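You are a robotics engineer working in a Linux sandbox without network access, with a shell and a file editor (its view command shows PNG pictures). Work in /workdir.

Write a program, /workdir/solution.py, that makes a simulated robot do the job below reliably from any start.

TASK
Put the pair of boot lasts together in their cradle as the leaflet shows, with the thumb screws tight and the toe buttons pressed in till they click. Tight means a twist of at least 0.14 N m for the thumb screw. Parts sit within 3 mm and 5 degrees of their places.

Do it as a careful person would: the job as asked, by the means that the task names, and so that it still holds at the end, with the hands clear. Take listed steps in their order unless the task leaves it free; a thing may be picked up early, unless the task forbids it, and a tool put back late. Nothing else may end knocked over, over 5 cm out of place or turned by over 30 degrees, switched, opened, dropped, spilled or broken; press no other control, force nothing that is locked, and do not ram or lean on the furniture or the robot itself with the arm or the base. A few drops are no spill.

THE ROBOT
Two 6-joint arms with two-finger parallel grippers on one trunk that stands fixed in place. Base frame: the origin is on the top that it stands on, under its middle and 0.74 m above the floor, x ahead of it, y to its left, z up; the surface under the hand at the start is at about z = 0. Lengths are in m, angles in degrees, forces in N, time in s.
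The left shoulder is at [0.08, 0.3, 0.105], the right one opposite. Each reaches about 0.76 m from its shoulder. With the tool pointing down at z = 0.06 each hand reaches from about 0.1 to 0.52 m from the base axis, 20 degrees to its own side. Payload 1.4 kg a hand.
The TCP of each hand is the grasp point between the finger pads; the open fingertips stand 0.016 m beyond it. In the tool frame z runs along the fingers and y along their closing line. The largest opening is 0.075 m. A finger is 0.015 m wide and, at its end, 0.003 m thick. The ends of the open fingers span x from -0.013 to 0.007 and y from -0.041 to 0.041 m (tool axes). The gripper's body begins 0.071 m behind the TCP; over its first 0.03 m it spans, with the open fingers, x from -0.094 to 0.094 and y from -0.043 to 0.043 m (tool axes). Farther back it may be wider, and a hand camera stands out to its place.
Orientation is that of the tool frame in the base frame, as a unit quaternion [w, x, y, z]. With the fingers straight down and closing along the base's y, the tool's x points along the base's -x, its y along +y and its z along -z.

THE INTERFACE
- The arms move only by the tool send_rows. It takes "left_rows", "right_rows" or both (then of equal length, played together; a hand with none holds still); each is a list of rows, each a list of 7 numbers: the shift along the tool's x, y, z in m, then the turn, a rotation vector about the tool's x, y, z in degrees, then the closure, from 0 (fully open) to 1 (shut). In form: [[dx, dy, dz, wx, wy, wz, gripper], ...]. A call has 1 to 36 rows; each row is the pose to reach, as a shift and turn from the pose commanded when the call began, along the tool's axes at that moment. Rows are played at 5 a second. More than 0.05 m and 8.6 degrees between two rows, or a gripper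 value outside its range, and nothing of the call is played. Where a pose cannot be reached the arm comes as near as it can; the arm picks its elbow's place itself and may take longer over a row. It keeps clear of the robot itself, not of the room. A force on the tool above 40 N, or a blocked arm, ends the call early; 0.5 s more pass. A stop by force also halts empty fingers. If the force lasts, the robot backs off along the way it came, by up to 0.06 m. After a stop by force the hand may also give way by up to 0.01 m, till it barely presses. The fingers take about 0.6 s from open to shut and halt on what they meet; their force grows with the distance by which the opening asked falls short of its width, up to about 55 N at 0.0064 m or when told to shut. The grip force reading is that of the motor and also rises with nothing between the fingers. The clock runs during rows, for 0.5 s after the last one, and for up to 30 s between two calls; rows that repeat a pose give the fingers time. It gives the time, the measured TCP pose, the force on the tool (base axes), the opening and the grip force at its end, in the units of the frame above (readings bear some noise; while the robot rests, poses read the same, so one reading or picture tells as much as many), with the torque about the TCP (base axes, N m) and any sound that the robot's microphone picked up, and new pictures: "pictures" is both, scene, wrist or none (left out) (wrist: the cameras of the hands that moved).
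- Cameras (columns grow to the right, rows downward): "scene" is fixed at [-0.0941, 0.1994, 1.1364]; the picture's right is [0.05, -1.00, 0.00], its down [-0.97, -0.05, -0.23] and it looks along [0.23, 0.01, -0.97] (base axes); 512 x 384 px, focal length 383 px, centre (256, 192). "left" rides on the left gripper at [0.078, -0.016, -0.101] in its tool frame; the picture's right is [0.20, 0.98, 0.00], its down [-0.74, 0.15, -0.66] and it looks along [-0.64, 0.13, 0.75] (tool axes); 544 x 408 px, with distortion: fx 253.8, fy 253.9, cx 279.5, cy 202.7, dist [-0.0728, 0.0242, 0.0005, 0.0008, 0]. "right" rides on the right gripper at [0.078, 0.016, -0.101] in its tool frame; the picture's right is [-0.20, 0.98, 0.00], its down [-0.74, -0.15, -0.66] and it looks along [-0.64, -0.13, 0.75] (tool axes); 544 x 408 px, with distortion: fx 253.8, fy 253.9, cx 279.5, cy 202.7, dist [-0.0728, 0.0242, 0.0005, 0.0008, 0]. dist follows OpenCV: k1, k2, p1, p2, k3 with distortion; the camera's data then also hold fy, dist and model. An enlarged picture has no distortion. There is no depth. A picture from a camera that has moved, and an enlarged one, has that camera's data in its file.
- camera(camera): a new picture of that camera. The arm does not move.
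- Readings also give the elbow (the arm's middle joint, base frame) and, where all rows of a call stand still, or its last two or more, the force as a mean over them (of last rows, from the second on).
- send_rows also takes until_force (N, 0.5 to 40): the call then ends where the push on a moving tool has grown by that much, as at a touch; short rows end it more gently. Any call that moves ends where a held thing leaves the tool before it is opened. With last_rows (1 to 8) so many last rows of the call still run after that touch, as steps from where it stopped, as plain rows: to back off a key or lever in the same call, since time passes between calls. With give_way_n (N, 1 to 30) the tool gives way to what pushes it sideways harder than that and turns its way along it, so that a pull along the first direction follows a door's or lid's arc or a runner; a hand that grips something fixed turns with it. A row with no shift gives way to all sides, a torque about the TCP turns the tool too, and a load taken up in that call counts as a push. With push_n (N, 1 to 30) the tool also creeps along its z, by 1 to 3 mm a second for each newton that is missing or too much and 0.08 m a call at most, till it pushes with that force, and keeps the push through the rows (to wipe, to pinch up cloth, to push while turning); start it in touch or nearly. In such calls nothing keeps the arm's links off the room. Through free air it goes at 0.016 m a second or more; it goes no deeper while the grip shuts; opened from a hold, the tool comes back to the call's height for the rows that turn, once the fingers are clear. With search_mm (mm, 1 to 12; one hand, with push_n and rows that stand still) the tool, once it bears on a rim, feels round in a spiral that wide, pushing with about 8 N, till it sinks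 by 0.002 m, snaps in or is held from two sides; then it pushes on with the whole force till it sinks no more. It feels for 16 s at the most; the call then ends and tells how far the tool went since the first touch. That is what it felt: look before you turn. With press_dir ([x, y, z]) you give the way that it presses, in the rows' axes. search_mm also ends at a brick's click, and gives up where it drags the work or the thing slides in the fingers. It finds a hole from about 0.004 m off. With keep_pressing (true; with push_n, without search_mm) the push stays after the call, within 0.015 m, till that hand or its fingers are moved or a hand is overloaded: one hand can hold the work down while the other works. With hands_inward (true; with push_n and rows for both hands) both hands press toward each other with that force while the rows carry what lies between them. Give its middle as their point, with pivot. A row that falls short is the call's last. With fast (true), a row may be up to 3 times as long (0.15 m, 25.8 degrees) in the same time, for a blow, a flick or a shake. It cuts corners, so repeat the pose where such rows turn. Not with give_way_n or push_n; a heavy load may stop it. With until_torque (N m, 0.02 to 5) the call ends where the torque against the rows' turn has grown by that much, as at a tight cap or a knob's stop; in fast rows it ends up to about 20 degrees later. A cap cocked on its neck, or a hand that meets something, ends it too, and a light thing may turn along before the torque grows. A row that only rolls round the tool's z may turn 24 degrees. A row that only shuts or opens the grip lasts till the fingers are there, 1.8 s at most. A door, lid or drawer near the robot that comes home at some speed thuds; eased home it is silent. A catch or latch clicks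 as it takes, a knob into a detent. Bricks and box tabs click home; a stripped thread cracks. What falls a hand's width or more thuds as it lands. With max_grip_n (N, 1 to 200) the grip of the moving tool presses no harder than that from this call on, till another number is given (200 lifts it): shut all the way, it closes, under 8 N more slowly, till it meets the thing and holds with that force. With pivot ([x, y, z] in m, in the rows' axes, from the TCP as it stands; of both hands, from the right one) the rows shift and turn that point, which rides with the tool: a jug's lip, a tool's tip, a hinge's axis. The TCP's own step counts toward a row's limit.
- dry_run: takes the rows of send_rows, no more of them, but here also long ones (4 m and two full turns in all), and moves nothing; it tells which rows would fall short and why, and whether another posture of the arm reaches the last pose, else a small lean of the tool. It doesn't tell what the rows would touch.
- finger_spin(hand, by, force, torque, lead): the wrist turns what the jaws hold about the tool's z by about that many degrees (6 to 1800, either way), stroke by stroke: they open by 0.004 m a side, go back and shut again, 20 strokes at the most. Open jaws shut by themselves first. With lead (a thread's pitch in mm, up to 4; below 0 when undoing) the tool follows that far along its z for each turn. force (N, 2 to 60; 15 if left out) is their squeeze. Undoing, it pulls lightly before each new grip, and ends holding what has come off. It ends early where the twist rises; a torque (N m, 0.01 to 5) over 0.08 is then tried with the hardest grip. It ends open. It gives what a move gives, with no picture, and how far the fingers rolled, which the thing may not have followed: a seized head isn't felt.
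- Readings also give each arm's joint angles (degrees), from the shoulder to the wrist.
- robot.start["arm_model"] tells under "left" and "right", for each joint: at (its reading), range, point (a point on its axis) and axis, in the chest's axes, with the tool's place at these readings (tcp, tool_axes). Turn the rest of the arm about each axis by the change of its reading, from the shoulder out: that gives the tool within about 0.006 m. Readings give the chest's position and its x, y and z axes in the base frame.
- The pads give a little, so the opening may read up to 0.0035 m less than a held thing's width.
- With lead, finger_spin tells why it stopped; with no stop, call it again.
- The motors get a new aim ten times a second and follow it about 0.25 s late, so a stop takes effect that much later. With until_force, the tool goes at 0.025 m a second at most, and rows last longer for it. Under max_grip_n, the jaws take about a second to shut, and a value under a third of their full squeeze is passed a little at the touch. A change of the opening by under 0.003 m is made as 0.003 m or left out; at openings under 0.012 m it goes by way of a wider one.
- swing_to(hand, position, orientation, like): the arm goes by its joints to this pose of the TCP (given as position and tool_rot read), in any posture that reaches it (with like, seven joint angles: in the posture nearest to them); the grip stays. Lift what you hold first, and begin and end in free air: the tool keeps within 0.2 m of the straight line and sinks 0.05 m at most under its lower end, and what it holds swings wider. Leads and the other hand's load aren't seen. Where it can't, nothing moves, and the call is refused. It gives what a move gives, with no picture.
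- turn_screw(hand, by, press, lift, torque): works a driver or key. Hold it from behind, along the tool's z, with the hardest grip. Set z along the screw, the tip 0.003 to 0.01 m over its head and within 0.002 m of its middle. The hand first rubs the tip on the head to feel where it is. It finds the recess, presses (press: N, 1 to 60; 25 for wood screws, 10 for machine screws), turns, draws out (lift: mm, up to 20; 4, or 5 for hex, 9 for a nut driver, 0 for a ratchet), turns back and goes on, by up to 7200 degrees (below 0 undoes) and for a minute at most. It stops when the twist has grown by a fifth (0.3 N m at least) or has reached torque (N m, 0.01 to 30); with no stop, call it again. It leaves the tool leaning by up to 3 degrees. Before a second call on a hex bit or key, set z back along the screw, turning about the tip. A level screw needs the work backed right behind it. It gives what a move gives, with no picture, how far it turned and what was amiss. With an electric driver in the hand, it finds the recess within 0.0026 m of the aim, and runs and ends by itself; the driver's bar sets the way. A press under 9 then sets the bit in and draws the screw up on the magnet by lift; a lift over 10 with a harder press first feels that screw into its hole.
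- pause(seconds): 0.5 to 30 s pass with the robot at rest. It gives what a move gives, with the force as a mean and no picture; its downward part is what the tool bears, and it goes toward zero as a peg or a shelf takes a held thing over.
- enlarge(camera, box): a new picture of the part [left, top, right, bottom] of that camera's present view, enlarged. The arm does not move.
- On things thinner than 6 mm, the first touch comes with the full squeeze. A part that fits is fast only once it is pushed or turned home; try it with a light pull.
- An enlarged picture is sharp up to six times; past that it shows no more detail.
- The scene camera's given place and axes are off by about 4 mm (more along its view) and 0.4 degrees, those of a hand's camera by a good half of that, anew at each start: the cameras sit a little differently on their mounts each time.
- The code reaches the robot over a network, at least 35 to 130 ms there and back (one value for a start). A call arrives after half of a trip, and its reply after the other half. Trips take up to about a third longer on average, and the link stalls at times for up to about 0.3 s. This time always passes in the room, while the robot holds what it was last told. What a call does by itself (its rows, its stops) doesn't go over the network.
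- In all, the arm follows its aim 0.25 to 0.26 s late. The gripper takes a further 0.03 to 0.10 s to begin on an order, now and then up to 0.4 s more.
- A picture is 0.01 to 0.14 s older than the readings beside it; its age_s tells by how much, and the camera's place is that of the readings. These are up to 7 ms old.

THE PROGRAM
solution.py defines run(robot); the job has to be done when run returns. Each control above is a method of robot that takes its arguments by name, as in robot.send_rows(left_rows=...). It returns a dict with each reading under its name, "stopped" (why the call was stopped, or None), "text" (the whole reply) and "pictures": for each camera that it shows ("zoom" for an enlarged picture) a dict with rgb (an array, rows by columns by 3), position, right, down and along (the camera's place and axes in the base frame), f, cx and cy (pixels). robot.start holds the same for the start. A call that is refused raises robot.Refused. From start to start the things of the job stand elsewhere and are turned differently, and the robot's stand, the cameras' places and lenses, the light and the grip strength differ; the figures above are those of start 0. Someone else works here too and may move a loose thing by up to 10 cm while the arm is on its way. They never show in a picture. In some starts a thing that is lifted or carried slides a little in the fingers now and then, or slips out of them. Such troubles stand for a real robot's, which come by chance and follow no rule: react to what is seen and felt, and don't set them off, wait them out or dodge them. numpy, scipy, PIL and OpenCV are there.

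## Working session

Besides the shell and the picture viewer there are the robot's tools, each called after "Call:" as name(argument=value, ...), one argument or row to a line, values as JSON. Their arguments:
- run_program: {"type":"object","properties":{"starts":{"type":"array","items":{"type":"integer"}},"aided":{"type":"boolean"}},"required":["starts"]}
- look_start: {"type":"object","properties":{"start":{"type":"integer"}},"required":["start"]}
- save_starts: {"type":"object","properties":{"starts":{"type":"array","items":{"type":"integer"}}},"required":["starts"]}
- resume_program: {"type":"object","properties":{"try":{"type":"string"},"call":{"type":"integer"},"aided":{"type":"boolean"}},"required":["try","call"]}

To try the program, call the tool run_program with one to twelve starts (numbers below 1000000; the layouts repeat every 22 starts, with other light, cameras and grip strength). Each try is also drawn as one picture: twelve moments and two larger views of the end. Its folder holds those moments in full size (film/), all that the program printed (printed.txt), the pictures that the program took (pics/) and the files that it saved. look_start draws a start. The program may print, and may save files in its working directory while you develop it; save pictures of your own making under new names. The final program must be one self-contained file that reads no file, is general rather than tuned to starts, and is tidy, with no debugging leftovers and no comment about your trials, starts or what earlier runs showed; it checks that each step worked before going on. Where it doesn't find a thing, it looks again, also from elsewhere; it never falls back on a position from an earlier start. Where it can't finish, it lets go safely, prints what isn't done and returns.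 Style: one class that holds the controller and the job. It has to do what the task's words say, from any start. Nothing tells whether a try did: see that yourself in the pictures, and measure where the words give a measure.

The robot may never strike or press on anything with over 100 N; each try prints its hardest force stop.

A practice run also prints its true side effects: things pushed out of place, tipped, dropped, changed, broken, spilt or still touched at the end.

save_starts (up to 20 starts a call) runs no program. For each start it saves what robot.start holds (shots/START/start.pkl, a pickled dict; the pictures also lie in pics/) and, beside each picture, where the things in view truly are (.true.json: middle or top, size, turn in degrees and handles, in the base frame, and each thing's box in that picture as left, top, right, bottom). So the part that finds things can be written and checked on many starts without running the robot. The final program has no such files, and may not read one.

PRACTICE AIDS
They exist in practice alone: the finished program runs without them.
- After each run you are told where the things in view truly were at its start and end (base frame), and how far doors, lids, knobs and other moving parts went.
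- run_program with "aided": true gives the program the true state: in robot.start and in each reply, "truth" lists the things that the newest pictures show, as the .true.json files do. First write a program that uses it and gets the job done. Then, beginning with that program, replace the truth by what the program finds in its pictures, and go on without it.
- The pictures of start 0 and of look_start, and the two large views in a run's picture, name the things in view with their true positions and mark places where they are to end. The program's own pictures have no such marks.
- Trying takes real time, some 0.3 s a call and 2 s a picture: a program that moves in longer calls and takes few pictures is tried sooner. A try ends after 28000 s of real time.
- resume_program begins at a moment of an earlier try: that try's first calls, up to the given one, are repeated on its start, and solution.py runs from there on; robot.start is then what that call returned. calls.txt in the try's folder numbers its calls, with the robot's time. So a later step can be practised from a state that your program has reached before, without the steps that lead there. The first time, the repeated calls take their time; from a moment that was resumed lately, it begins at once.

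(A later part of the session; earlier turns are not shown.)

```bash
cd /workdir; cat src/d_state.py src/c_wgrasp.py
```

```text
# ------------------------------------------------------------------------------------------------- the robot's job

COLOURS = {'cradle': 'brown', 'heel': 'green', 'fore': 'green', 'instep': 'green', 'screw': 'brass',
           'thimble': 'steel', 'button': None}

# Patches that give a small part away: their tint, if not the part's own colour, their area, how far the part's origin
# lies above them, and the tilts at which the part can rest, with the patch's height. Lengths are in millimetres.
CLUES = {'screw': [Record(tint=None, area=330, rise=0, slack=1, rests=((82, 11), (180, 6), (0, 62)))],
         'thimble': [Record(tint='hollow', area=65, rise=-4, slack=1, rests=((0, 42),)),
                     Record(tint='grey', area=480, rise=15, slack=3, rests=((84, 9), (180, 19)))],
         'button': [Record(tint=None, area=200, rise=2, slack=1, rests=((90, 7), (180, 8), (0, 11)))]}

# The twist that a screw is given (N m), its thread's pitch (mm) and the forces tried on a button (N).
TWIST, PITCH, PUSHES = 0.22, 1.0, (14, 19, 25)
EMPTY = 0.003
HOPELESS, DARING = 30, (0.0, 0.012, 0.026)
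LEAFLET_SLOPE, BACK_EDGE = 1.46, -0.04
SAFE_HEIGHT = 0.11

# Where the arms wait, and how one bows from there to let the other reach behind its shoulder.
PARKED = {'left': np.array([0., -10, 60, 70, 90, 0]), 'right': np.array([20., -10, 60, 70, 90, 0])}
BOW = np.array([0, 28, -28, 0, 0, 0])

# What is unknown of an arm, with standard deviations: for each joint its offset, its give under one N m, its play
# and a part that drifts as the arm moves; then the twists by which its foot and its camera's seat are off.
OFFSET, GIVE, PLAY, DRIFT, FOOT, SEAT = (slice(6 * i, 6 * i + 6) for i in range(6))
DRIFT_SIZE = np.array([0.12, 0.06, 0.07, 0.1, 0.12, 0.12])
ARM_DOUBT = np.r_[1, 1, 1, 2.5, 2.5, 3, 0.01, 0.1, 0.1, 0.6, 0.6, 0.01, [0.08] * 6, DRIFT_SIZE,
                  np.sqrt(np.diag(spread(30, (0.4, 0.4, 0.01)))), np.sqrt(np.diag(spread(2, 0.25)))]
USUAL_ERRORS = np.zeros(len(ARM_DOUBT))
USUAL_ERRORS[[GIVE.start + 3, GIVE.start + 4, PLAY.start, FOOT.start + 4]] = 0.4, 0.4, -0.12, -0.8 * DEGREE

# By how many degrees a joint's command has to lead before the joint slips.
STICKING = 0.3

# The forces (N) that tell of a touch: near something that the map shows, and anywhere.
LIGHT_TOUCH, TOUCH = 7, 12

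# How many degrees an arm keeps from postures in which it has failed, and how far the guard's model may be off.
SHUNNED, GUARD_DOUBT = 8, 6 * MM

# How far the hand goes, roughly, for one degree of each joint.
JOINT_LEVERS = np.array([0.4, 0.4, 0.35, 0.25, 0.2, 0.13]) * DEGREE


class LastAssembler:
    """Drives the two arms and puts the lasts together."""

    def __init__(self, robot):
        self.robot = robot
        self.random = np.random.default_rng(0)
        self.doubt = np.zeros((0, 0))
        self.scene = Record(name='scene', errors=np.zeros(6), sightings=0,
                            slot=self.new_slot(np.diag(spread(8, 0.4))))
        self.arms = [Record(name=name, side=side, errors=USUAL_ERRORS.copy(), slot=self.new_slot(ARM_DOUBT ** 2),
                            q=None, sense=np.zeros(6), command=None, sag=np.zeros(6), grip=0.0, opening=FULL_OPENING,
                            load=0.0, held=None, hold=None, barred=[], sightings=0, parked=PARKED[name])
                     for name, side in SIDES.items()]
        self.busy, self.latched, self.surveyed = self.arms[0], False, False
        self.cradle = self.new_thing('cradle', 'cradle', 0)
        self.parts = [self.new_thing(f'{name} {kind}', kind, side) for kind in ORIGINS for name, side in SIDES.items()]
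        for part in self.parts:
            part.holds = [hold_of(part, *sizes) for sizes in HOLDS[part.kind]]
            part.cover = self.pair('instep')[part.side < 0]
        for source in self.arms + [self.scene]:
            source.table, source.samples = np.array([0.06, -0.18, 4.9]), []
        self.stand = stand_points()
        self.clear = np.zeros((len(ROOM_LEVELS), *CELLS.shape[:2]), bool)
        self.clear[:, CELLS[:, 0, 0] < BACK_EDGE] = True
        self.no_leaflet, self.table_votes = np.zeros(CELLS.shape[1], bool), np.zeros(CELLS.shape[1])
        self.wall, self.far, self.clutter, self.daring = 0.41, 0.4, None, 0.0
        self.views, self.unmapped, self.dismissed, self.snags = [], [], [], []
        self.unsearched = np.ones(len(PLACES))
        self.note(robot.start)
        for arm in self.arms:
            self.anchor(arm)

    def new_slot(self, variances):
        """Room in the filter for some more unknowns."""
        size = len(self.doubt)
        self.doubt = np.diag(np.r_[np.diag(self.doubt), variances])
        return np.arange(size, len(self.doubt))

    def new_thing(self, name, kind, side):
        return Record(name=name, kind=kind, side=side, pose=None, last_seen=None, holder=None, seated=False, done=False,
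                      endwise=False, shape=cradle_shape() if kind == 'cradle' else part_shape(kind, side),
                      colour=COLOURS[kind] or ('red' if side > 0 else 'blue'), slot=self.new_slot(np.ones(6)))

    # ------------------------------------------------------------------------------- what is where

    def known(self):
        return [thing for thing in [self.cradle] + self.parts if thing.pose is not None]

    def world_pose(self, thing):
        return thing.pose if thing.holder is None else self.tool(thing.holder) @ thing.pose

    def misreading(self, arm, q, sense):
        """By how much the joints truly stand off their readings."""
        errors = arm.errors
        return errors[OFFSET] + errors[GIVE] * weight_torques(arm.side, q) + errors[PLAY] * sense + errors[DRIFT]

    def true_posture(self, arm):
        return arm.q + self.misreading(arm, arm.q, arm.sense)

    def foot(self, arm):
        return shift(*shoulder(arm.side)) @ from_twist(arm.errors[FOOT]) @ shift(*-shoulder(arm.side))

    def tool(self, arm, postures=None):
        """Where the tool truly is, now or in the given true postures."""
        return tool_pose(arm.side, self.true_posture(arm) if postures is None else postures, self.foot(arm))

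    def postures(self, arm, tools):
        return posture(arm.side, inverse(self.foot(arm)) @ tools)

    def mount(self, arm):
        return camera_mount(arm.side) @ from_twist(arm.errors[SEAT])

    def note(self, reply):
        """Take in the readings of a reply; the drifting errors are forgotten as the arms move."""
        for arm in self.arms:
            q = np.delete(np.array(reply[f'{arm.name}_joint angles'], float), 2)
            arm.opening = max(0.0, reply[f'{arm.name}_opening'])
            if arm.q is not None and np.abs(q - arm.q).max() > 0.05:
                moved = q - arm.q
                arm.sense = np.clip(arm.sense + 5 * moved, -1, 1)
                kept = np.exp(-0.1 - norm(moved) / 30 - np.abs(moved) / 15)
                slot = arm.slot[DRIFT]
                arm.errors[DRIFT] *= kept
                self.doubt[slot] *= kept[:, None]
                self.doubt[:, slot] *= kept
                self.doubt[slot, slot] += (1 - kept ** 2) * DRIFT_SIZE ** 2
            arm.q = q
        for sound in re.findall('snap|click|pop', reply.get('heard') or ''):
            self.latched = sound != 'pop'
        return reply

    def anchor(self, arm):
        """Tell the filter that in the starting posture the tool is, within two millimetres, where it is read to be."""
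        effect = (twist_map(self.mount(arm)) @ self.camera_of(Record(source=arm, q=arm.q, sense=arm.sense))[1])[:3]
        effect[:, arm.slot[SEAT]] = 0
        cross = self.doubt @ effect.T
        gain = cross @ np.linalg.inv(effect @ cross + np.eye(3) * (2 * MM) ** 2)
        arm.errors += gain[arm.slot] @ (inverse(self.tool(arm)) @ tool_pose(arm.side, arm.q))[:3, 3]
        self.doubt -= gain @ cross.T

    def put(self, thing, place, lengths, angles, holder=None):
        """Start a thing's estimate anew; its doubts are in millimetres and degrees along its parent's axes."""
        thing.pose, thing.holder = place, holder
        self.doubt[thing.slot] = 0
        self.doubt[:, thing.slot] = 0
        self.loosen(thing, lengths, angles)

    def loosen(self, thing, lengths, angles):
        axes = twist_map(pose(thing.pose[:3, :3].T))
        axes[5] *= 0.001 if thing.kind in PROFILES else 1
        self.doubt[np.ix_(thing.slot, thing.slot)] += axes @ spread(lengths, angles) @ axes.T

    def loosen_last(self, side, lengths, angles):
        """Allow that all that is seated of a last has shifted together."""
        effect = np.zeros((len(self.doubt), 6))
        for part in self.parts:
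            if part.seated and part.side == side:
                effect[part.slot] = twist_map(inverse(part.pose) @ self.last_frame('instep', side) @ shift(0.13, 0, 0))
        self.doubt += effect @ spread(lengths, angles) @ effect.T

    def unsettle(self, part, degrees):
        """Allow that a held part has swung about the line between the finger pads."""
        axes = twist_map(inverse(part.pose) @ shift(0, 0, 8 * MM))
        self.doubt[np.ix_(part.slot, part.slot)] += axes @ spread(0.5, (0.5, degrees, 0.5)) @ axes.T

    def view_of(self, source, picture):
        view = make_view(picture)
        view.source, view.gripper = source, np.zeros((0, 3, 3))
        if source is not self.scene:
            view.q = posture(source.side, view.reported @ inverse(camera_mount(source.side)))
            view.q = view.q if np.abs(view.q - source.q).max() < 0.6 else source.q
            view.sense, source.q = source.sense, view.q
            view.gripper = apply(inverse(self.mount(source)), gripper_triangles(source.opening))
        view.camera = self.camera_of(view)[0]
        view.open = cv2.erode(255 - silhouette(view, view.gripper), np.ones((7, 7)))
        return view

    def camera_of(self, view):
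        """Where the camera truly was, and how the filter's unknowns twist it in its own frame."""
        source, effect = view.source, np.zeros((6, len(self.doubt)))
        effect[:, source.slot[-6:]] = np.eye(6)
        if source is self.scene:
            return view.reported @ from_twist(source.errors), effect
        frames = links(source.side, view.q + self.misreading(source, view.q, view.sense), self.foot(source))
        camera = frames[-1] @ self.mount(source)
        points, axes = joint_lines(source.side, frames)
        joints = twist_map(inverse(camera)) @ np.c_[np.cross(points, axes), axes].T * DEGREE
        for block, factor in ((OFFSET, 1), (GIVE, weight_torques(source.side, view.q)), (PLAY, view.sense), (DRIFT, 1)):
            effect[:, source.slot[block]] = joints * factor
        effect[:, source.slot[FOOT]] = twist_map(inverse(camera) @ self.foot(source) @ shift(*shoulder(source.side)))
        return camera, effect

    def aim_doubt(self, view):
        """By how many degrees the camera may have pointed elsewhere."""
        view.camera, effect = self.camera_of(view)
        return np.sqrt(np.trace(effect[3:] @ self.doubt @ effect[3:].T)) / DEGREE

    def expect(self, view, thing):
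        """A thing's place in the camera's frame, and how the filter's unknowns twist it."""
        camera, effect = self.camera_of(view)
        if thing.holder is view.source:
            place = inverse(self.mount(thing.holder)) @ thing.pose
            effect[:, thing.holder.slot[:-6]] = 0
        else:
            place = inverse(camera) @ self.world_pose(thing)
        effect[:, thing.slot] = -twist_map(place)
        return place, -effect

    def blockers(self, view, thing, place):
        """Triangles, in the camera's frame, of whatever may stand between the camera and a thing."""
        toward, extent = place[:3, 3], norm(thing.shape.sparse).max()
        triangles = [view.gripper]
        for other in self.known():
            if other is not thing and other is not self.cradle:
                there = inverse(view.camera) @ self.world_pose(other)
                nearest = toward * np.clip(there[:3, 3] @ toward / (toward @ toward), 0, 1)
                if norm(there[:3, 3] - nearest) < extent + norm(other.shape.sparse).max():
                    triangles.append(apply(there, other.shape.triangles))
        return np.concatenate(triangles)

    def absorb(self, view, thing, fit, looseness=0):
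        """Kalman update from a fitted outline, iterated because the first corrections are large."""
        own = twist_map(fit.place)
        pixel = norm(fit.place[:3, 3]) / view.focal
        blur = 0.3 * pixel / np.sqrt(np.var(fit.points, 0).sum())
        flaws = own @ (looseness + spread(0.1 + 0.1 * pixel / MM, 0.06 + blur / DEGREE * np.array(
            [1, 1, 1e3 if thing.kind in PROFILES else 0.5]))) @ own.T
        if thing.kind == 'button':
            top = twist_map(fit.place @ shift(0, 0, 4.5 * MM))
            flaws += top @ spread(0, 10) @ top.T
        scaling = 0.3 * blur if thing.kind == 'cradle' else blur + 0.05 * (thing.kind in PROFILES)
        flaws[:3, :3] += np.outer(fit.place[:3, 3], fit.place[:3, 3]) * scaling ** 2
        softening = np.linalg.inv(np.eye(6) + fit.information @ flaws)
        information, pull = softening @ fit.information, softening @ fit.pull
        done = np.zeros(len(self.doubt))
        for _ in range(3):
            place, effect = self.expect(view, thing)
            cross = self.doubt @ effect.T
            gain = cross @ np.linalg.inv(np.eye(6) + information @ effect @ cross)
            step = gain @ (information @ (to_screw(fit.place @ inverse(place)) + effect @ done) + pull) - done
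            done += step
            for source in self.arms + [self.scene]:
                source.errors += step[source.slot]
            for other in self.known():
                other.pose = other.pose @ from_twist(step[other.slot])
            if np.abs(step).max() < 0.2:
                break
        self.doubt -= gain @ information @ cross.T
        self.doubt = (self.doubt + self.doubt.T) / 2
        view.camera = self.camera_of(view)[0]

    def measure(self, view, thing, lengths=0.5, angles=0.4):
        """Fit a thing in a view, allowing that much beyond the filter's doubt; None if too little of it shows."""
        place, effect = self.expect(view, thing)
        if not in_picture(view, project(view, apply(place, thing.shape.sparse))).any():
            return None
        own = twist_map(place)
        doubt = 1.5 * effect @ self.doubt @ effect.T + own @ spread(lengths, angles) @ own.T
        return fit_edges(view, thing, place, doubt, self.blockers(view, thing, place))

    def try_at(self, view, thing, place, lengths, angles):
        """Fit a thing's shape near a supposed place in the room, whatever is known of the thing itself."""
        camera, effect = self.camera_of(view)
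        local, own = inverse(camera) @ place, twist_map(inverse(camera) @ pose(position=place[:3, 3]))
        doubt = effect @ self.doubt @ effect.T + own @ spread(lengths, angles) @ own.T
        return fit_edges(view, thing, local, doubt, self.blockers(view, thing, local))


# ------------------------------------------------------------------------------------------ grasps and fits

# For each kind of part, in millimetres. 'by' and 'toward' name a thing and a distance from the heel: these give the
# seat its place and its heading. 'approach' leads, in the seat's frame, to where the part is aimed, and 'stages'
# lead on to where it is let go; there it may stay 'slack' too high. 'depth' is how far it goes in, 'proud' how
# far it stands out till it is fastened and 'back' where the hand is clear of it.
HANDLING = {
    'fore': Record(by=('cradle', 220), toward=('cradle', 126), approach=((-1.5, 0, 45), (-1.5, 0, 11)),
                   stages=((-1.5, 0, 3), (1.5, 0, -2)), slack=2.5, depth=7, proud=0, back=55),
    'heel': Record(by=('fore', 126), toward=('cradle', 20), approach=((-2.5, 0, 78), (-2.5, 0, 54)),
                   stages=((-2.5, 0, 44), (1, 0, 42), (0.5, 0, 28), (0.3, 0, 11), (0, 0, -2)), slack=2.5, depth=49,
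                   proud=0, back=75),
    'instep': Record(by=('fore', 153), toward=('heel', SCREW_HOLE), approach=((12, 0, 58), (6, 0, 17), (1, 0, 15)),
                     stages=((-1, 0, 13), (-0.5, 0, 5), (0, 0, -2)), slack=2.5, depth=10, proud=0, back=55),
    'screw': Record(by=('instep', SCREW_HOLE), toward=('instep', 0), approach=((0, 0, 80), (0, 0, 57)),
                    stages=((0, 0, 47), (0, 0, 36), (0, 0, 24)), slack=2.5, depth=53, proud=5, back=45),
    'thimble': Record(by=('heel', BORE), toward=('heel', 0), approach=((0, 0, 60), (0, 0, 38)),
                      stages=((0, 0, 28), (0, 0, 19), (0, 0, 10)), slack=2.5, depth=34, proud=0, back=45),
    'button': Record(by=('fore', SOCKET), toward=('fore', 0), approach=((0, 0, 40), (0, 0, 13)),
                     stages=((0, 0, -1.5),), slack=4.5, depth=7, proud=0, back=45)}

# How a button can lodge in its socket: how far it then lies off its seat, outward and upward, and how it is tilted.
BUTTON_ASKEW = ((6.1, 2.6, 43), (-1.3, 0.8, 120))

# Ways to hold a part: its width between the fingers and their opening, in millimetres. For a turned part also the
# height on its axis where they close. Then by how many degrees the hand is turned over from its usual side.
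# Only the first way seats a part; the others fetch it from awkward places or set it upright.
HOLDS = {'fore': ((26, 42), (26, 35), (26, 42, 0, 180)),
         'heel': ((54, 75), (54, 68), (54, 75, 0, 180), (50, 64, 0, 90)),
         'instep': ((54, 72), (54, 66), (54, 75, 0, 180), (48, 62, 0, 90)),
         'screw': ((22, 34, 0, 0), (22, 27.5, 0, 0), (6, 14, -16, 0), (6, 14, -28, 0)),
         'thimble': ((21, 33, 0, 0), (21, 26.5, 0, 0), (14, 24, -24, 0)),
         'button': ((14, 24, 2, 0), (14, 19.5, 0, 0), (19, 27, -3.5, 90), (19, 27, -3.5, -90), (7.6, 13, -10.5, 0))}
LIFT = 45

# Ways to leave a part on the table: an axis, its tilt about it when let go and at rest, and how much that is disliked.
LEAVINGS = {'fore': ((Y, 0, 0, 0), (Y, 40, 0, 2), (Y, 62, 0, 4)),
            'heel': ((Y, 0, 0, 0), (X, 20, 0, 1), (X, -20, 0, 1), (X, 29, 0, 2), (X, -29, 0, 2),
                     (Y, 45, 0, 3), (Y, -45, 0, 3)),
            'instep': ((Y, 0, 0, 0), (Y, 35, 0, 1), (Y, -35, 0, 1), (Y, 55, 0, 2), (X, 40, 0, 1), (X, -40, 0, 1)),
            'screw': ((Y, 82, 82, 0), (Y, 122, 82, 4)), 'thimble': ((Y, 0, 0, 0), (Y, 84, 84, 3), (Y, 122, 84, 5)),
            'button': ((Y, 90, 90, 0), (Y, 0, 0, 3), (Y, 112, 90, 4))}

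# Where the blocks are pinched (distance from the heel, height), and where on the pads a turned part is held
# (tool x and z); each with how much it is disliked.
PINCHES = {'fore': ((117, 19, 0), (117, 27, 0.6), (117, 34, 1.5)), 'heel': ((70, 48, 0), (70, 62, 0.7), (70, 78, 1.5)),
           'instep': ((112, 66, 0), (112, 71, 0.4), (112, 78, 1.2))}
PAD_SPOTS = ((0, 7, 0), (0, 10, 0.3), (1, 12, 0.8), (1.5, 14, 1.5), (4, 14, 3), (-1, 14, 3))


def block_grasps(part, twist):
    """Across a block's flanks or its tenon, from above or from below; by its dowel; or from a side by sole and top."""
    def place(along, across, height):
        return shift(*np.subtract((along, across * part.side, height), ORIGINS[part.kind]) * MM)

    if twist == 90:
        for along, across, heading, tilt in grid((102, 110, 126), (-16, -9, 9, 16), (0, 180), np.arange(-45, 46, 7.5)):
            if along > SLOT and part.kind == 'instep':
                break
            yield (place(along, across, ORIGINS[part.kind][2] + 24.5) @ turn(X, -90 * np.sign(across) * part.side)
                   @ turn(Z, heading) @ DOWN @ turn(Y, tilt) @ shift(0, 0, -8 * MM),
                   abs(across) / 12 + (tilt / 30) ** 2)
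        return
    tilts = np.arange(52.5, 300, 7.5) if twist else np.arange(-60, 46, 7.5)
    for along, height, dislike in PINCHES[part.kind]:
        middle = np.mean([flank(along, side, height - 8)[0, 1] for side in (1, -1)]) * (part.kind != 'fore')
        for heading, tilt, roll in grid((0, 180), tilts, [0] if part.kind == 'fore' or twist else (0, -11, 11)):
            yield (place(along, middle, height) @ turn(Z, heading) @ turn(X, roll) @ DOWN @ turn(Y, tilt)
                   @ shift(0, 0, -8 * MM), dislike + (not twist) * (tilt / 30) ** 2 + (roll / 7) ** 2)
    for heading, tilt in grid(np.arange(0, 360, 15), (-15, 0, 15)) if part.kind == 'fore' and not twist else []:
        yield place(*DOWEL, DECK + 5) @ turn(Z, heading) @ DOWN @ turn(Y, tilt) @ shift(-1.5 * MM, 0, -12.5 * MM), 6


def hold_of(part, width, opening, height=0, twist=0):
    """A way to hold a part, with the tool poses in its frame that keep the open hand clear, and their dislikes."""
    found = block_grasps(part, twist) if part.kind in BLOCKS else [
        (shift(0, 0, height * MM) @ turn(X, twist) @ DOWN @ turn(Y, tilt) @ shift(-x * MM, 0, -z * MM), dislike)
        for tilt in np.arange(-180, 180, 7.5) for x, z, dislike in PAD_SPOTS]
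    grasps, dislikes = map(np.array, zip(*found))
    spheres = hand_spheres(0, opening * MM)
    centres = apply(grasps[:, None] @ shift(0, 0, np.arange(0, -0.05, -0.01)), spheres[:, :3])
    gaps = cKDTree(part.shape.points).query(centres)[0] - spheres[:, 3]
    clear = (gaps - 0.06 * norm(spheres[:, :3] - [0, 0, 0.016]).clip(0, 0.05)).min((1, 2)) > 0
    return Record(width=width, opening=opening, back=HANDLING[part.kind].back, across=twist == 0,
                  grasps=grasps[clear], dislikes=dislikes[clear])


def lying(part, attitude, rest):
    """The pose in which a part with that attitude touches the table, on the spot about which it will tip to rest."""
    foot = part.shape.points[[apply(attitude, part.shape.points)[:, 2].argmin()]]
    return shift(*(apply(rest, foot) * [1, 1, 0] - apply(attitude, foot))[0]) @ attitude


def steepness(option, poses):
    """For each grasp: how steeply the hand can come down on a part in one of these poses; 0 if it meets the table."""
    spheres, tools = hand_spheres(option.arm.side, option.hold.opening * MM), poses[:, None] @ option.hold.grasps
    heights = apply(tools, spheres[:, :3])[..., 2] - spheres[:, 3] - leeway(spheres)
    return np.max((heights > 0).all(-1) * ramp(tools[..., 2, 2], -0.3, -1), 0)


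def spins_of(part, places, step):
    """For each place of a part the poses that it can't be told from, beginning with one whose y is level."""
    if part.kind in BLOCKS:
        return places[:, None]
    first = np.degrees(np.arctan2(places[:, 2, 1], places[:, 2, 0]))
    return places[:, None] @ turn(Z, first[:, None] + np.arange(0, 360, step))


def attitudes_of(part):
    """How a part may be turned as it goes into its seat, and how much each way is disliked; a button may lean."""
    spins, leans = grid([0] if part.kind in BLOCKS else np.arange(0, 360, 15),
                        (0, -7.5, 7.5) if part.kind == 'button' else [0]).T
    tip = shift(0, 0, part.shape.points[:, 2].min())
    return tip @ turn(Z, spins) @ turn(Y, leans) @ inverse(tip), np.abs(leans) / 6


def blindness(part, grasps):
    """How badly the hand's camera would show where a held screw's tip is, or the tenon under a held heel."""
    if part.kind == 'heel':
        tenon = apply(inverse(grasps @ camera_mount(part.side)), np.array([[85, 0, -10]]) * MM)[:, 0]
        return np.maximum(ramp(np.abs(tenon[:, 1] / tenon[:, 2]), 0.7, 1.5), 1.5 * (grasps[:, 0, 0] < 0))
    sideways = np.degrees(np.arccos(unit(apply(grasps, camera_mount(1)[None, :3, 3])[:, 0])[:, 2]))
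    return 4 * (part.kind == 'screw') * (ramp(sideways, 27, 12) + ramp(sideways, 65, 90))
```

```bash
cd /workdir; cat src/e_motion.py
```

```text
    # ------------------------------------------------------------------------------- room to move

    def arm_spheres(self, arm, postures, in_hand):
        """Centres and radii of spheres given in the tool frame, followed by those of the arm's links."""
        frames = links(arm.side, postures, self.foot(arm))
        frames[1] = inverse(self.foot(arm)) @ frames[1]
        groups = {6: in_hand, **ARM_SPHERES}
        return (np.concatenate([apply(frames[link], spheres[:, :3]) for link, spheres in groups.items()], -2),
                np.concatenate([spheres[:, 3] for spheres in groups.values()]))

    def other(self, arm):
        return self.arms[arm is self.arms[0]]

    def standing_points(self, without=None, later=False):
        """Points on the robot's stand and on all other things that no hand holds; now, or when it is a part's turn."""
        clouds = [self.stand]
        for thing in [self.cradle] + self.parts:
            later = later and thing is not without
            if later and thing is not self.cradle:
                clouds.append(apply(self.seat(thing), thing.shape.points))
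            elif thing.pose is not None and thing.holder is None and thing is not without:
                clouds.append(apply(thing.pose, thing.shape.points))
        return np.concatenate(clouds)

    def room(self, arm, without=None, floor=0.0, parked=False, later=False):
        """Everything that an arm has to keep clear of, with the other arm as it stands or as it will be parked."""
        other = self.other(arm)
        q = other.parked if parked else self.true_posture(other)
        spheres = np.column_stack(self.arm_spheres(other, q, self.carried(other)))
        root = apply(links(other.side, q)[1], grid([0], [0], np.arange(0, 0.15, 0.035)))
        spheres = np.r_[spheres[spheres[:, 3] > 9 * MM] + [0, 0, 0, 0.018], np.c_[root, np.full(len(root), 0.048)]]
        clouds = [self.standing_points(without, later), self.clutter_points(), sphere_points(spheres)]
        return Record(tree=cKDTree(np.concatenate(clouds), balanced_tree=False), floor=floor)

    def gaps(self, arm, postures, room, in_hand):
        """Free distance round each sphere of hand and arm, and then the guard's, for a stack of true postures."""
        centres, radii = self.arm_spheres(arm, postures, in_hand)
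        free = np.minimum(room.tree.query(centres, distance_upper_bound=0.085, eps=0.1)[0], 0.085)
        free = np.minimum(free, centres[..., 2] - np.maximum(room.floor, self.support(centres)))
        free = np.minimum(free, self.wall - centres[..., 1])
        upper_arm, hand = links(arm.side, postures, self.foot(arm))[1], slice(len(in_hand))
        local = apply(inverse(upper_arm), centres[:, hand])
        free[:, hand] = np.minimum(free[:, hand], segment_distance(local, (0, 0, 0), (0, 0, 0.264)) - 0.04)
        return np.c_[free - radii, guard_gap(postures - arm.errors[OFFSET]) + GUARD_DOUBT]

    def within_limits(self, arm, postures):
        """Degrees that true postures have to spare; negative out of reach, close above the shoulder or if barred."""
        q = postures - arm.errors[OFFSET]
        upper, lower, hand = np.moveaxis(np.cumsum(q[..., 1:4], -1) * DEGREE, -1, 0)
        ahead = 0.02 + 0.264 * np.sin(upper) + 0.245 * np.sin(lower) - 0.06 * np.cos(lower) + 0.074 * np.sin(hand)
        spare = np.nan_to_num(np.minimum(np.minimum(q - LOWEST, HIGHEST - q).min(-1), (ahead - 0.06) * 300), nan=-99)
        if arm.barred:
            spare = np.minimum(spare, cKDTree(arm.barred).query(np.nan_to_num(postures))[0] - SHUNNED)
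        return spare

    def leaned(self, arm, tools):
        """A stack of tool poses, each leaning outward as far as the arm needs to reach it well."""
        axes = unit(np.cross(tools[:, :3, 3] - shoulder(arm.side), [0, 0, 1]))
        tools, spare = tools.copy(), self.within_limits(arm, self.postures(arm, tools))
        for _ in range(3):
            short = np.flatnonzero(spare < 8)
            if len(short):
                tried = pose(Rotation.from_rotvec(axes[short] * 5 * DEGREE).as_matrix() @ tools[short, :3, :3],
                             tools[short, :3, 3])
                gained = self.within_limits(arm, self.postures(arm, tried))
                better = gained >= spare[short]
                tools[short[better]], spare[short[better]] = tried[better], gained[better]
        return tools

    def carried(self, arm, opening=None):
        """Spheres of the hand and of what it holds."""
        spheres = hand_spheres(arm.side, arm.opening if opening is None else opening)
        if arm.held is None:
            return spheres
        points = apply(arm.held.pose, thin(arm.held.shape.points, 0.016 if arm.held.kind in BLOCKS else 0.008))
        return np.r_[spheres, np.c_[points, np.full(len(points), 3 * MM)]]

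    def free_way(self, arm, start, end, room, in_hand, margin):
        """Whether the straight way in joint space keeps the margin, or no less than its two ends do."""
        shares = np.linspace(0, 1, 3 + int(np.abs(end - start) @ JOINT_LEVERS / 0.03))
        postures = start + np.outer(shares, end - start)
        spare = self.within_limits(arm, postures)
        if spare.min() < min(0, spare[0], spare[-1]):
            return False
        gaps = self.gaps(arm, postures, room, in_hand)
        travel = shares[:, None] * (np.abs(end - start) @ JOINT_LEVERS)
        needed = np.minimum(gaps[0] + 0.1 * travel, gaps[-1] + 0.1 * travel[::-1]) - 3 * MM
        return bool(np.all(gaps >= np.minimum(margin, needed)))

    def route(self, arm, goal, room, in_hand, margin):
        """Postures from the present one to the goal by a short free way, or None."""
        start = self.true_posture(arm)
        if self.free_way(arm, start, goal, room, in_hand, margin):
            return [start, goal]
        scales = self.random.uniform(0.15, 1, (900, 1))
        stops = start + self.random.random((900, 1)) * (goal - start)
        stops += scales * (self.random.normal(size=(900, 6)) * [12, 14, 14, 18, 12, 25] + [0, -14, -14, 0, 0, 0])
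        stops = stops[self.within_limits(arm, stops) > 2]
        stops = stops[self.gaps(arm, stops, room, in_hand).min(1) > margin + 5 * MM]
        outward, inward = (np.abs(stops - end) @ JOINT_LEVERS for end in (start, goal))
        firsts, lasts = [], []
        for stop in stops[np.argsort(outward + inward)[:90]]:
            first, last = (self.free_way(arm, end, stop, room, in_hand, margin) for end in (start, goal))
            if first and last:
                return [start, stop, goal]
            for a, b in [(stop, b) for b in lasts[:3] if first] + [(a, stop) for a in firsts[:3] if last]:
                if self.free_way(arm, a, b, room, in_hand, margin):
                    return [start, a, b, goal]
            firsts += [stop] * first
            lasts += [stop] * last
        return None

    # ------------------------------------------------------------------------------- moving

    def resync(self, arm):
        """Make the commanded pose known again, by commanding the pose that the arm reads."""
        q = np.clip(arm.q + arm.sag, LOWEST + 0.5, HIGHEST - 0.5)
        arm.command = tool_pose(arm.side, q)
        x, y, z, w = Rotation.from_matrix(arm.command[:3, :3]).as_quat().tolist()
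        try:
            self.note(self.robot.swing_to(hand=arm.name, position=arm.command[:3, 3].tolist(),
                                          orientation=[w, x, y, z], like=np.insert(q, 2, 0).tolist()))
        except self.robot.Refused:
            arm.command = tool_pose(arm.side, arm.q)
            self.log('resync refused')

    def rows(self, arm, commands):
        twists = to_twist(inverse(arm.command) @ commands)
        rows = np.c_[twists[:, :3], unwound(twists[:, 3:]) / DEGREE, np.full(len(twists), arm.grip)]
        return {f'{arm.name}_rows': rows.tolist()}

    def send(self, arm, commands, **options):
        """Play commanded tool poses as rows; gives the last reply, with 'complete' false if it ended early."""
        for first in range(0, len(commands), 36):
            rows = self.rows(arm, commands[first:first + 36])
            reply = self.note(self.robot.send_rows(**rows, pictures='none', **options))
            reply['complete'] = not reply['stopped'] and 'out of reach' not in reply['text']
            arm.command = commands[first:first + 36][-1]
            if not reply['complete']:
                self.resync(arm)
                break
        return reply

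    def commands_for(self, arm, postures):
        """Tool poses to command so that the arm truly passes through these postures, and the last readings due."""
        lead, sense, leads, senses = np.zeros(6), arm.sense, [], []
        for step in np.diff(postures, axis=0, prepend=self.true_posture(arm)[None]):
            lead, sense = np.clip(lead + 6 * step, -1, 1), np.clip(sense + 5 * step, -1, 1)
            leads.append(lead)
            senses.append(sense)
        readings = postures - self.misreading(arm, postures, np.array(senses))
        aims = np.clip(readings + arm.sag + STICKING * np.array(leads), LOWEST + 0.3, HIGHEST - 0.3)
        return tool_pose(arm.side, aims), readings[-1]

    def paced(self, commands, speed):
        """Rows along a finely sampled way that start and end gently; speed is in metres a second."""
        steps = to_twist(inverse(commands[:-1]) @ commands[1:])
        rows = np.maximum(norm(steps[:, :3]) / (speed / 5), norm(steps[:, 3:]) / (min(8, 2 + 30 * speed) * DEGREE))
        rows = np.r_[0, np.cumsum(rows + 1e-9)]
        count = int(np.ceil(rows[-1] + min(1.3, rows[-1])))
        pace = np.minimum(1, 0.55 * np.minimum(np.arange(count) + 1, count - np.arange(count) - 0.2))
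        where = np.interp(np.cumsum(pace) / pace.sum() * rows[-1], rows, np.arange(len(rows)))
        before = np.minimum(where.astype(int), len(steps) - 1)
        return commands[before] @ from_twist(steps[before] * (where - before)[:, None])

    def follow(self, arm, legs, speed, learn=1.0, **options):
        """Move along legs of finely sampled true postures, and learn that share of the arm's sag at the end.

        A move that is to learn goes through free air; if it ends in a touch, the arm eases off.
        """
        commands, due = self.commands_for(arm, np.concatenate(legs))
        rows, last = [], arm.command
        for leg in np.split(commands, np.cumsum([len(leg) for leg in legs[:-1]], dtype=int)):
            miss = to_twist(inverse(leg[0]) @ last)
            rows.append(self.paced(leg @ from_twist(np.outer(np.linspace(1, 0, len(leg)), miss)), speed))
            last = rows[-1][-1]
        reply = self.send(arm, np.concatenate(rows + [last[None]]), **options)
        self.log('~', learn, due - arm.q, (self.tool(arm)[:3, 3] - self.tool(arm, legs[-1][-1])[:3, 3]) / MM, legs[-1][-1] - legs[0][0])
        arm.load = norm(reply[f'{arm.name}_wrist_force'])
        if reply['complete'] and learn and arm.load > TOUCH:
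            self.log('touch', reply[f'{arm.name}_wrist_force'])
            reply['complete'] = False
            self.resync(arm)
        elif reply['complete']:
            arm.sag = np.clip(arm.sag + learn * np.clip(due - arm.q, -2.5, 2.5), -3, 3)
        return reply

    def steer(self, arm, goals, speed=0.05, learn=0.6, **options):
        """Move the tool straight through one or more poses; false if they are out of reach or the arm is stopped."""
        tools = np.r_[self.tool(arm)[None], np.reshape(goals, (-1, 4, 4))]
        legs = [self.postures(arm, blend(a, b, np.linspace(0, 1, 12))) for a, b in zip(tools, tools[1:])]
        if np.isnan(legs).any():
            return False
        return self.follow(arm, legs, speed, learn, **options)['complete']

    def permitted(self, arm, way, onward):
        """Whether the robot would let an arm go a way and onward, once it is under way; bars what it won't."""
        postures = np.r_[way[np.linspace(0, len(way) - 1, 37 - len(onward)).astype(int)[1:]], onward]
        text = self.robot.dry_run(**self.rows(arm, self.commands_for(arm, postures)[0]))['text']
        short = [int(row) - 1 for row in re.findall(r'\d+', text.partition('(')[0])]
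        short = [row for count, row in enumerate(short) if row != count or row > 8]
        on_way = [row for row in short if row < 36 - len(onward)]
        arm.barred += list(postures[on_way or short[-1:]])
        short and self.log('barred', arm.name, postures[short[0]], short[0], len(short), guard_gap(postures[short[0]] - arm.errors[OFFSET]) / MM, text.partition('(')[2][:70])
        return not short

    def travel(self, arm, goal, room=None, onward=np.zeros((0, 6))):
        """Go to a true posture through free air; false if there is no way there and onward, or the arm was stopped."""
        room, in_hand = room or self.room(arm), self.carried(arm, max(arm.opening, FULL_OPENING * (1 - arm.grip)))
        for margin in (0.022, 0.022, 0.012, 0.012, 0.006):
            if self.within_limits(arm, np.r_[goal[None], onward]).min() <= 0:
                break
            stops = self.route(arm, goal, room, in_hand, margin)
            legs = stops and [np.linspace(a, b, 40) for a, b in zip(stops, stops[1:])]
            if legs and self.permitted(arm, np.concatenate(legs), onward):
                reply = self.follow(arm, legs, 0.22, 0.85)
                if not reply['complete'] and 'left the tool' not in (reply['stopped'] or ''):
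                    self.back_off(arm, np.concatenate(legs))
                return reply['complete']
        return False

    def back_off(self, arm, postures):
        """After a stop on a way, bar what lies just ahead and go a little way back."""
        along = np.cumsum(norm(np.diff(postures, axis=0, prepend=postures[:1])))
        here = along[norm(postures - self.true_posture(arm)).argmin()]
        arm.barred.append(postures[np.abs(along - here - 3).argmin()])
        behind = postures[np.abs(along - here + 8).argmin()]
        self.follow(arm, [np.linspace(self.true_posture(arm), behind, 12)], 0.08, 0)

    def set_opening(self, arm, opening, **options):
        grip = 1 - min(opening / FULL_OPENING, 1)
        if abs(grip - arm.grip) > 0.01:
            arm.grip = grip
            self.send(arm, np.stack([arm.command] * 3), **options)

    def park(self, arm):
        """Lift an arm out of the way of the other one and of the fixed camera."""
        for _ in range(3):
            if np.abs(self.true_posture(arm) - arm.parked).max() < 8 or self.travel(arm, arm.parked):
                return
            arm.barred = [q for q in arm.barred if norm(q - arm.parked) > 2 * SHUNNED]
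            self.withdraw(arm, up=LIFT)

    def wake(self, arm):
        """Shut the fingers and rise from the pose in which the arm was left."""
        self.resync(arm)
        arm.grip = 1.0
        self.follow(arm, [np.linspace(self.true_posture(arm), arm.parked, 40)], 0.2)
```

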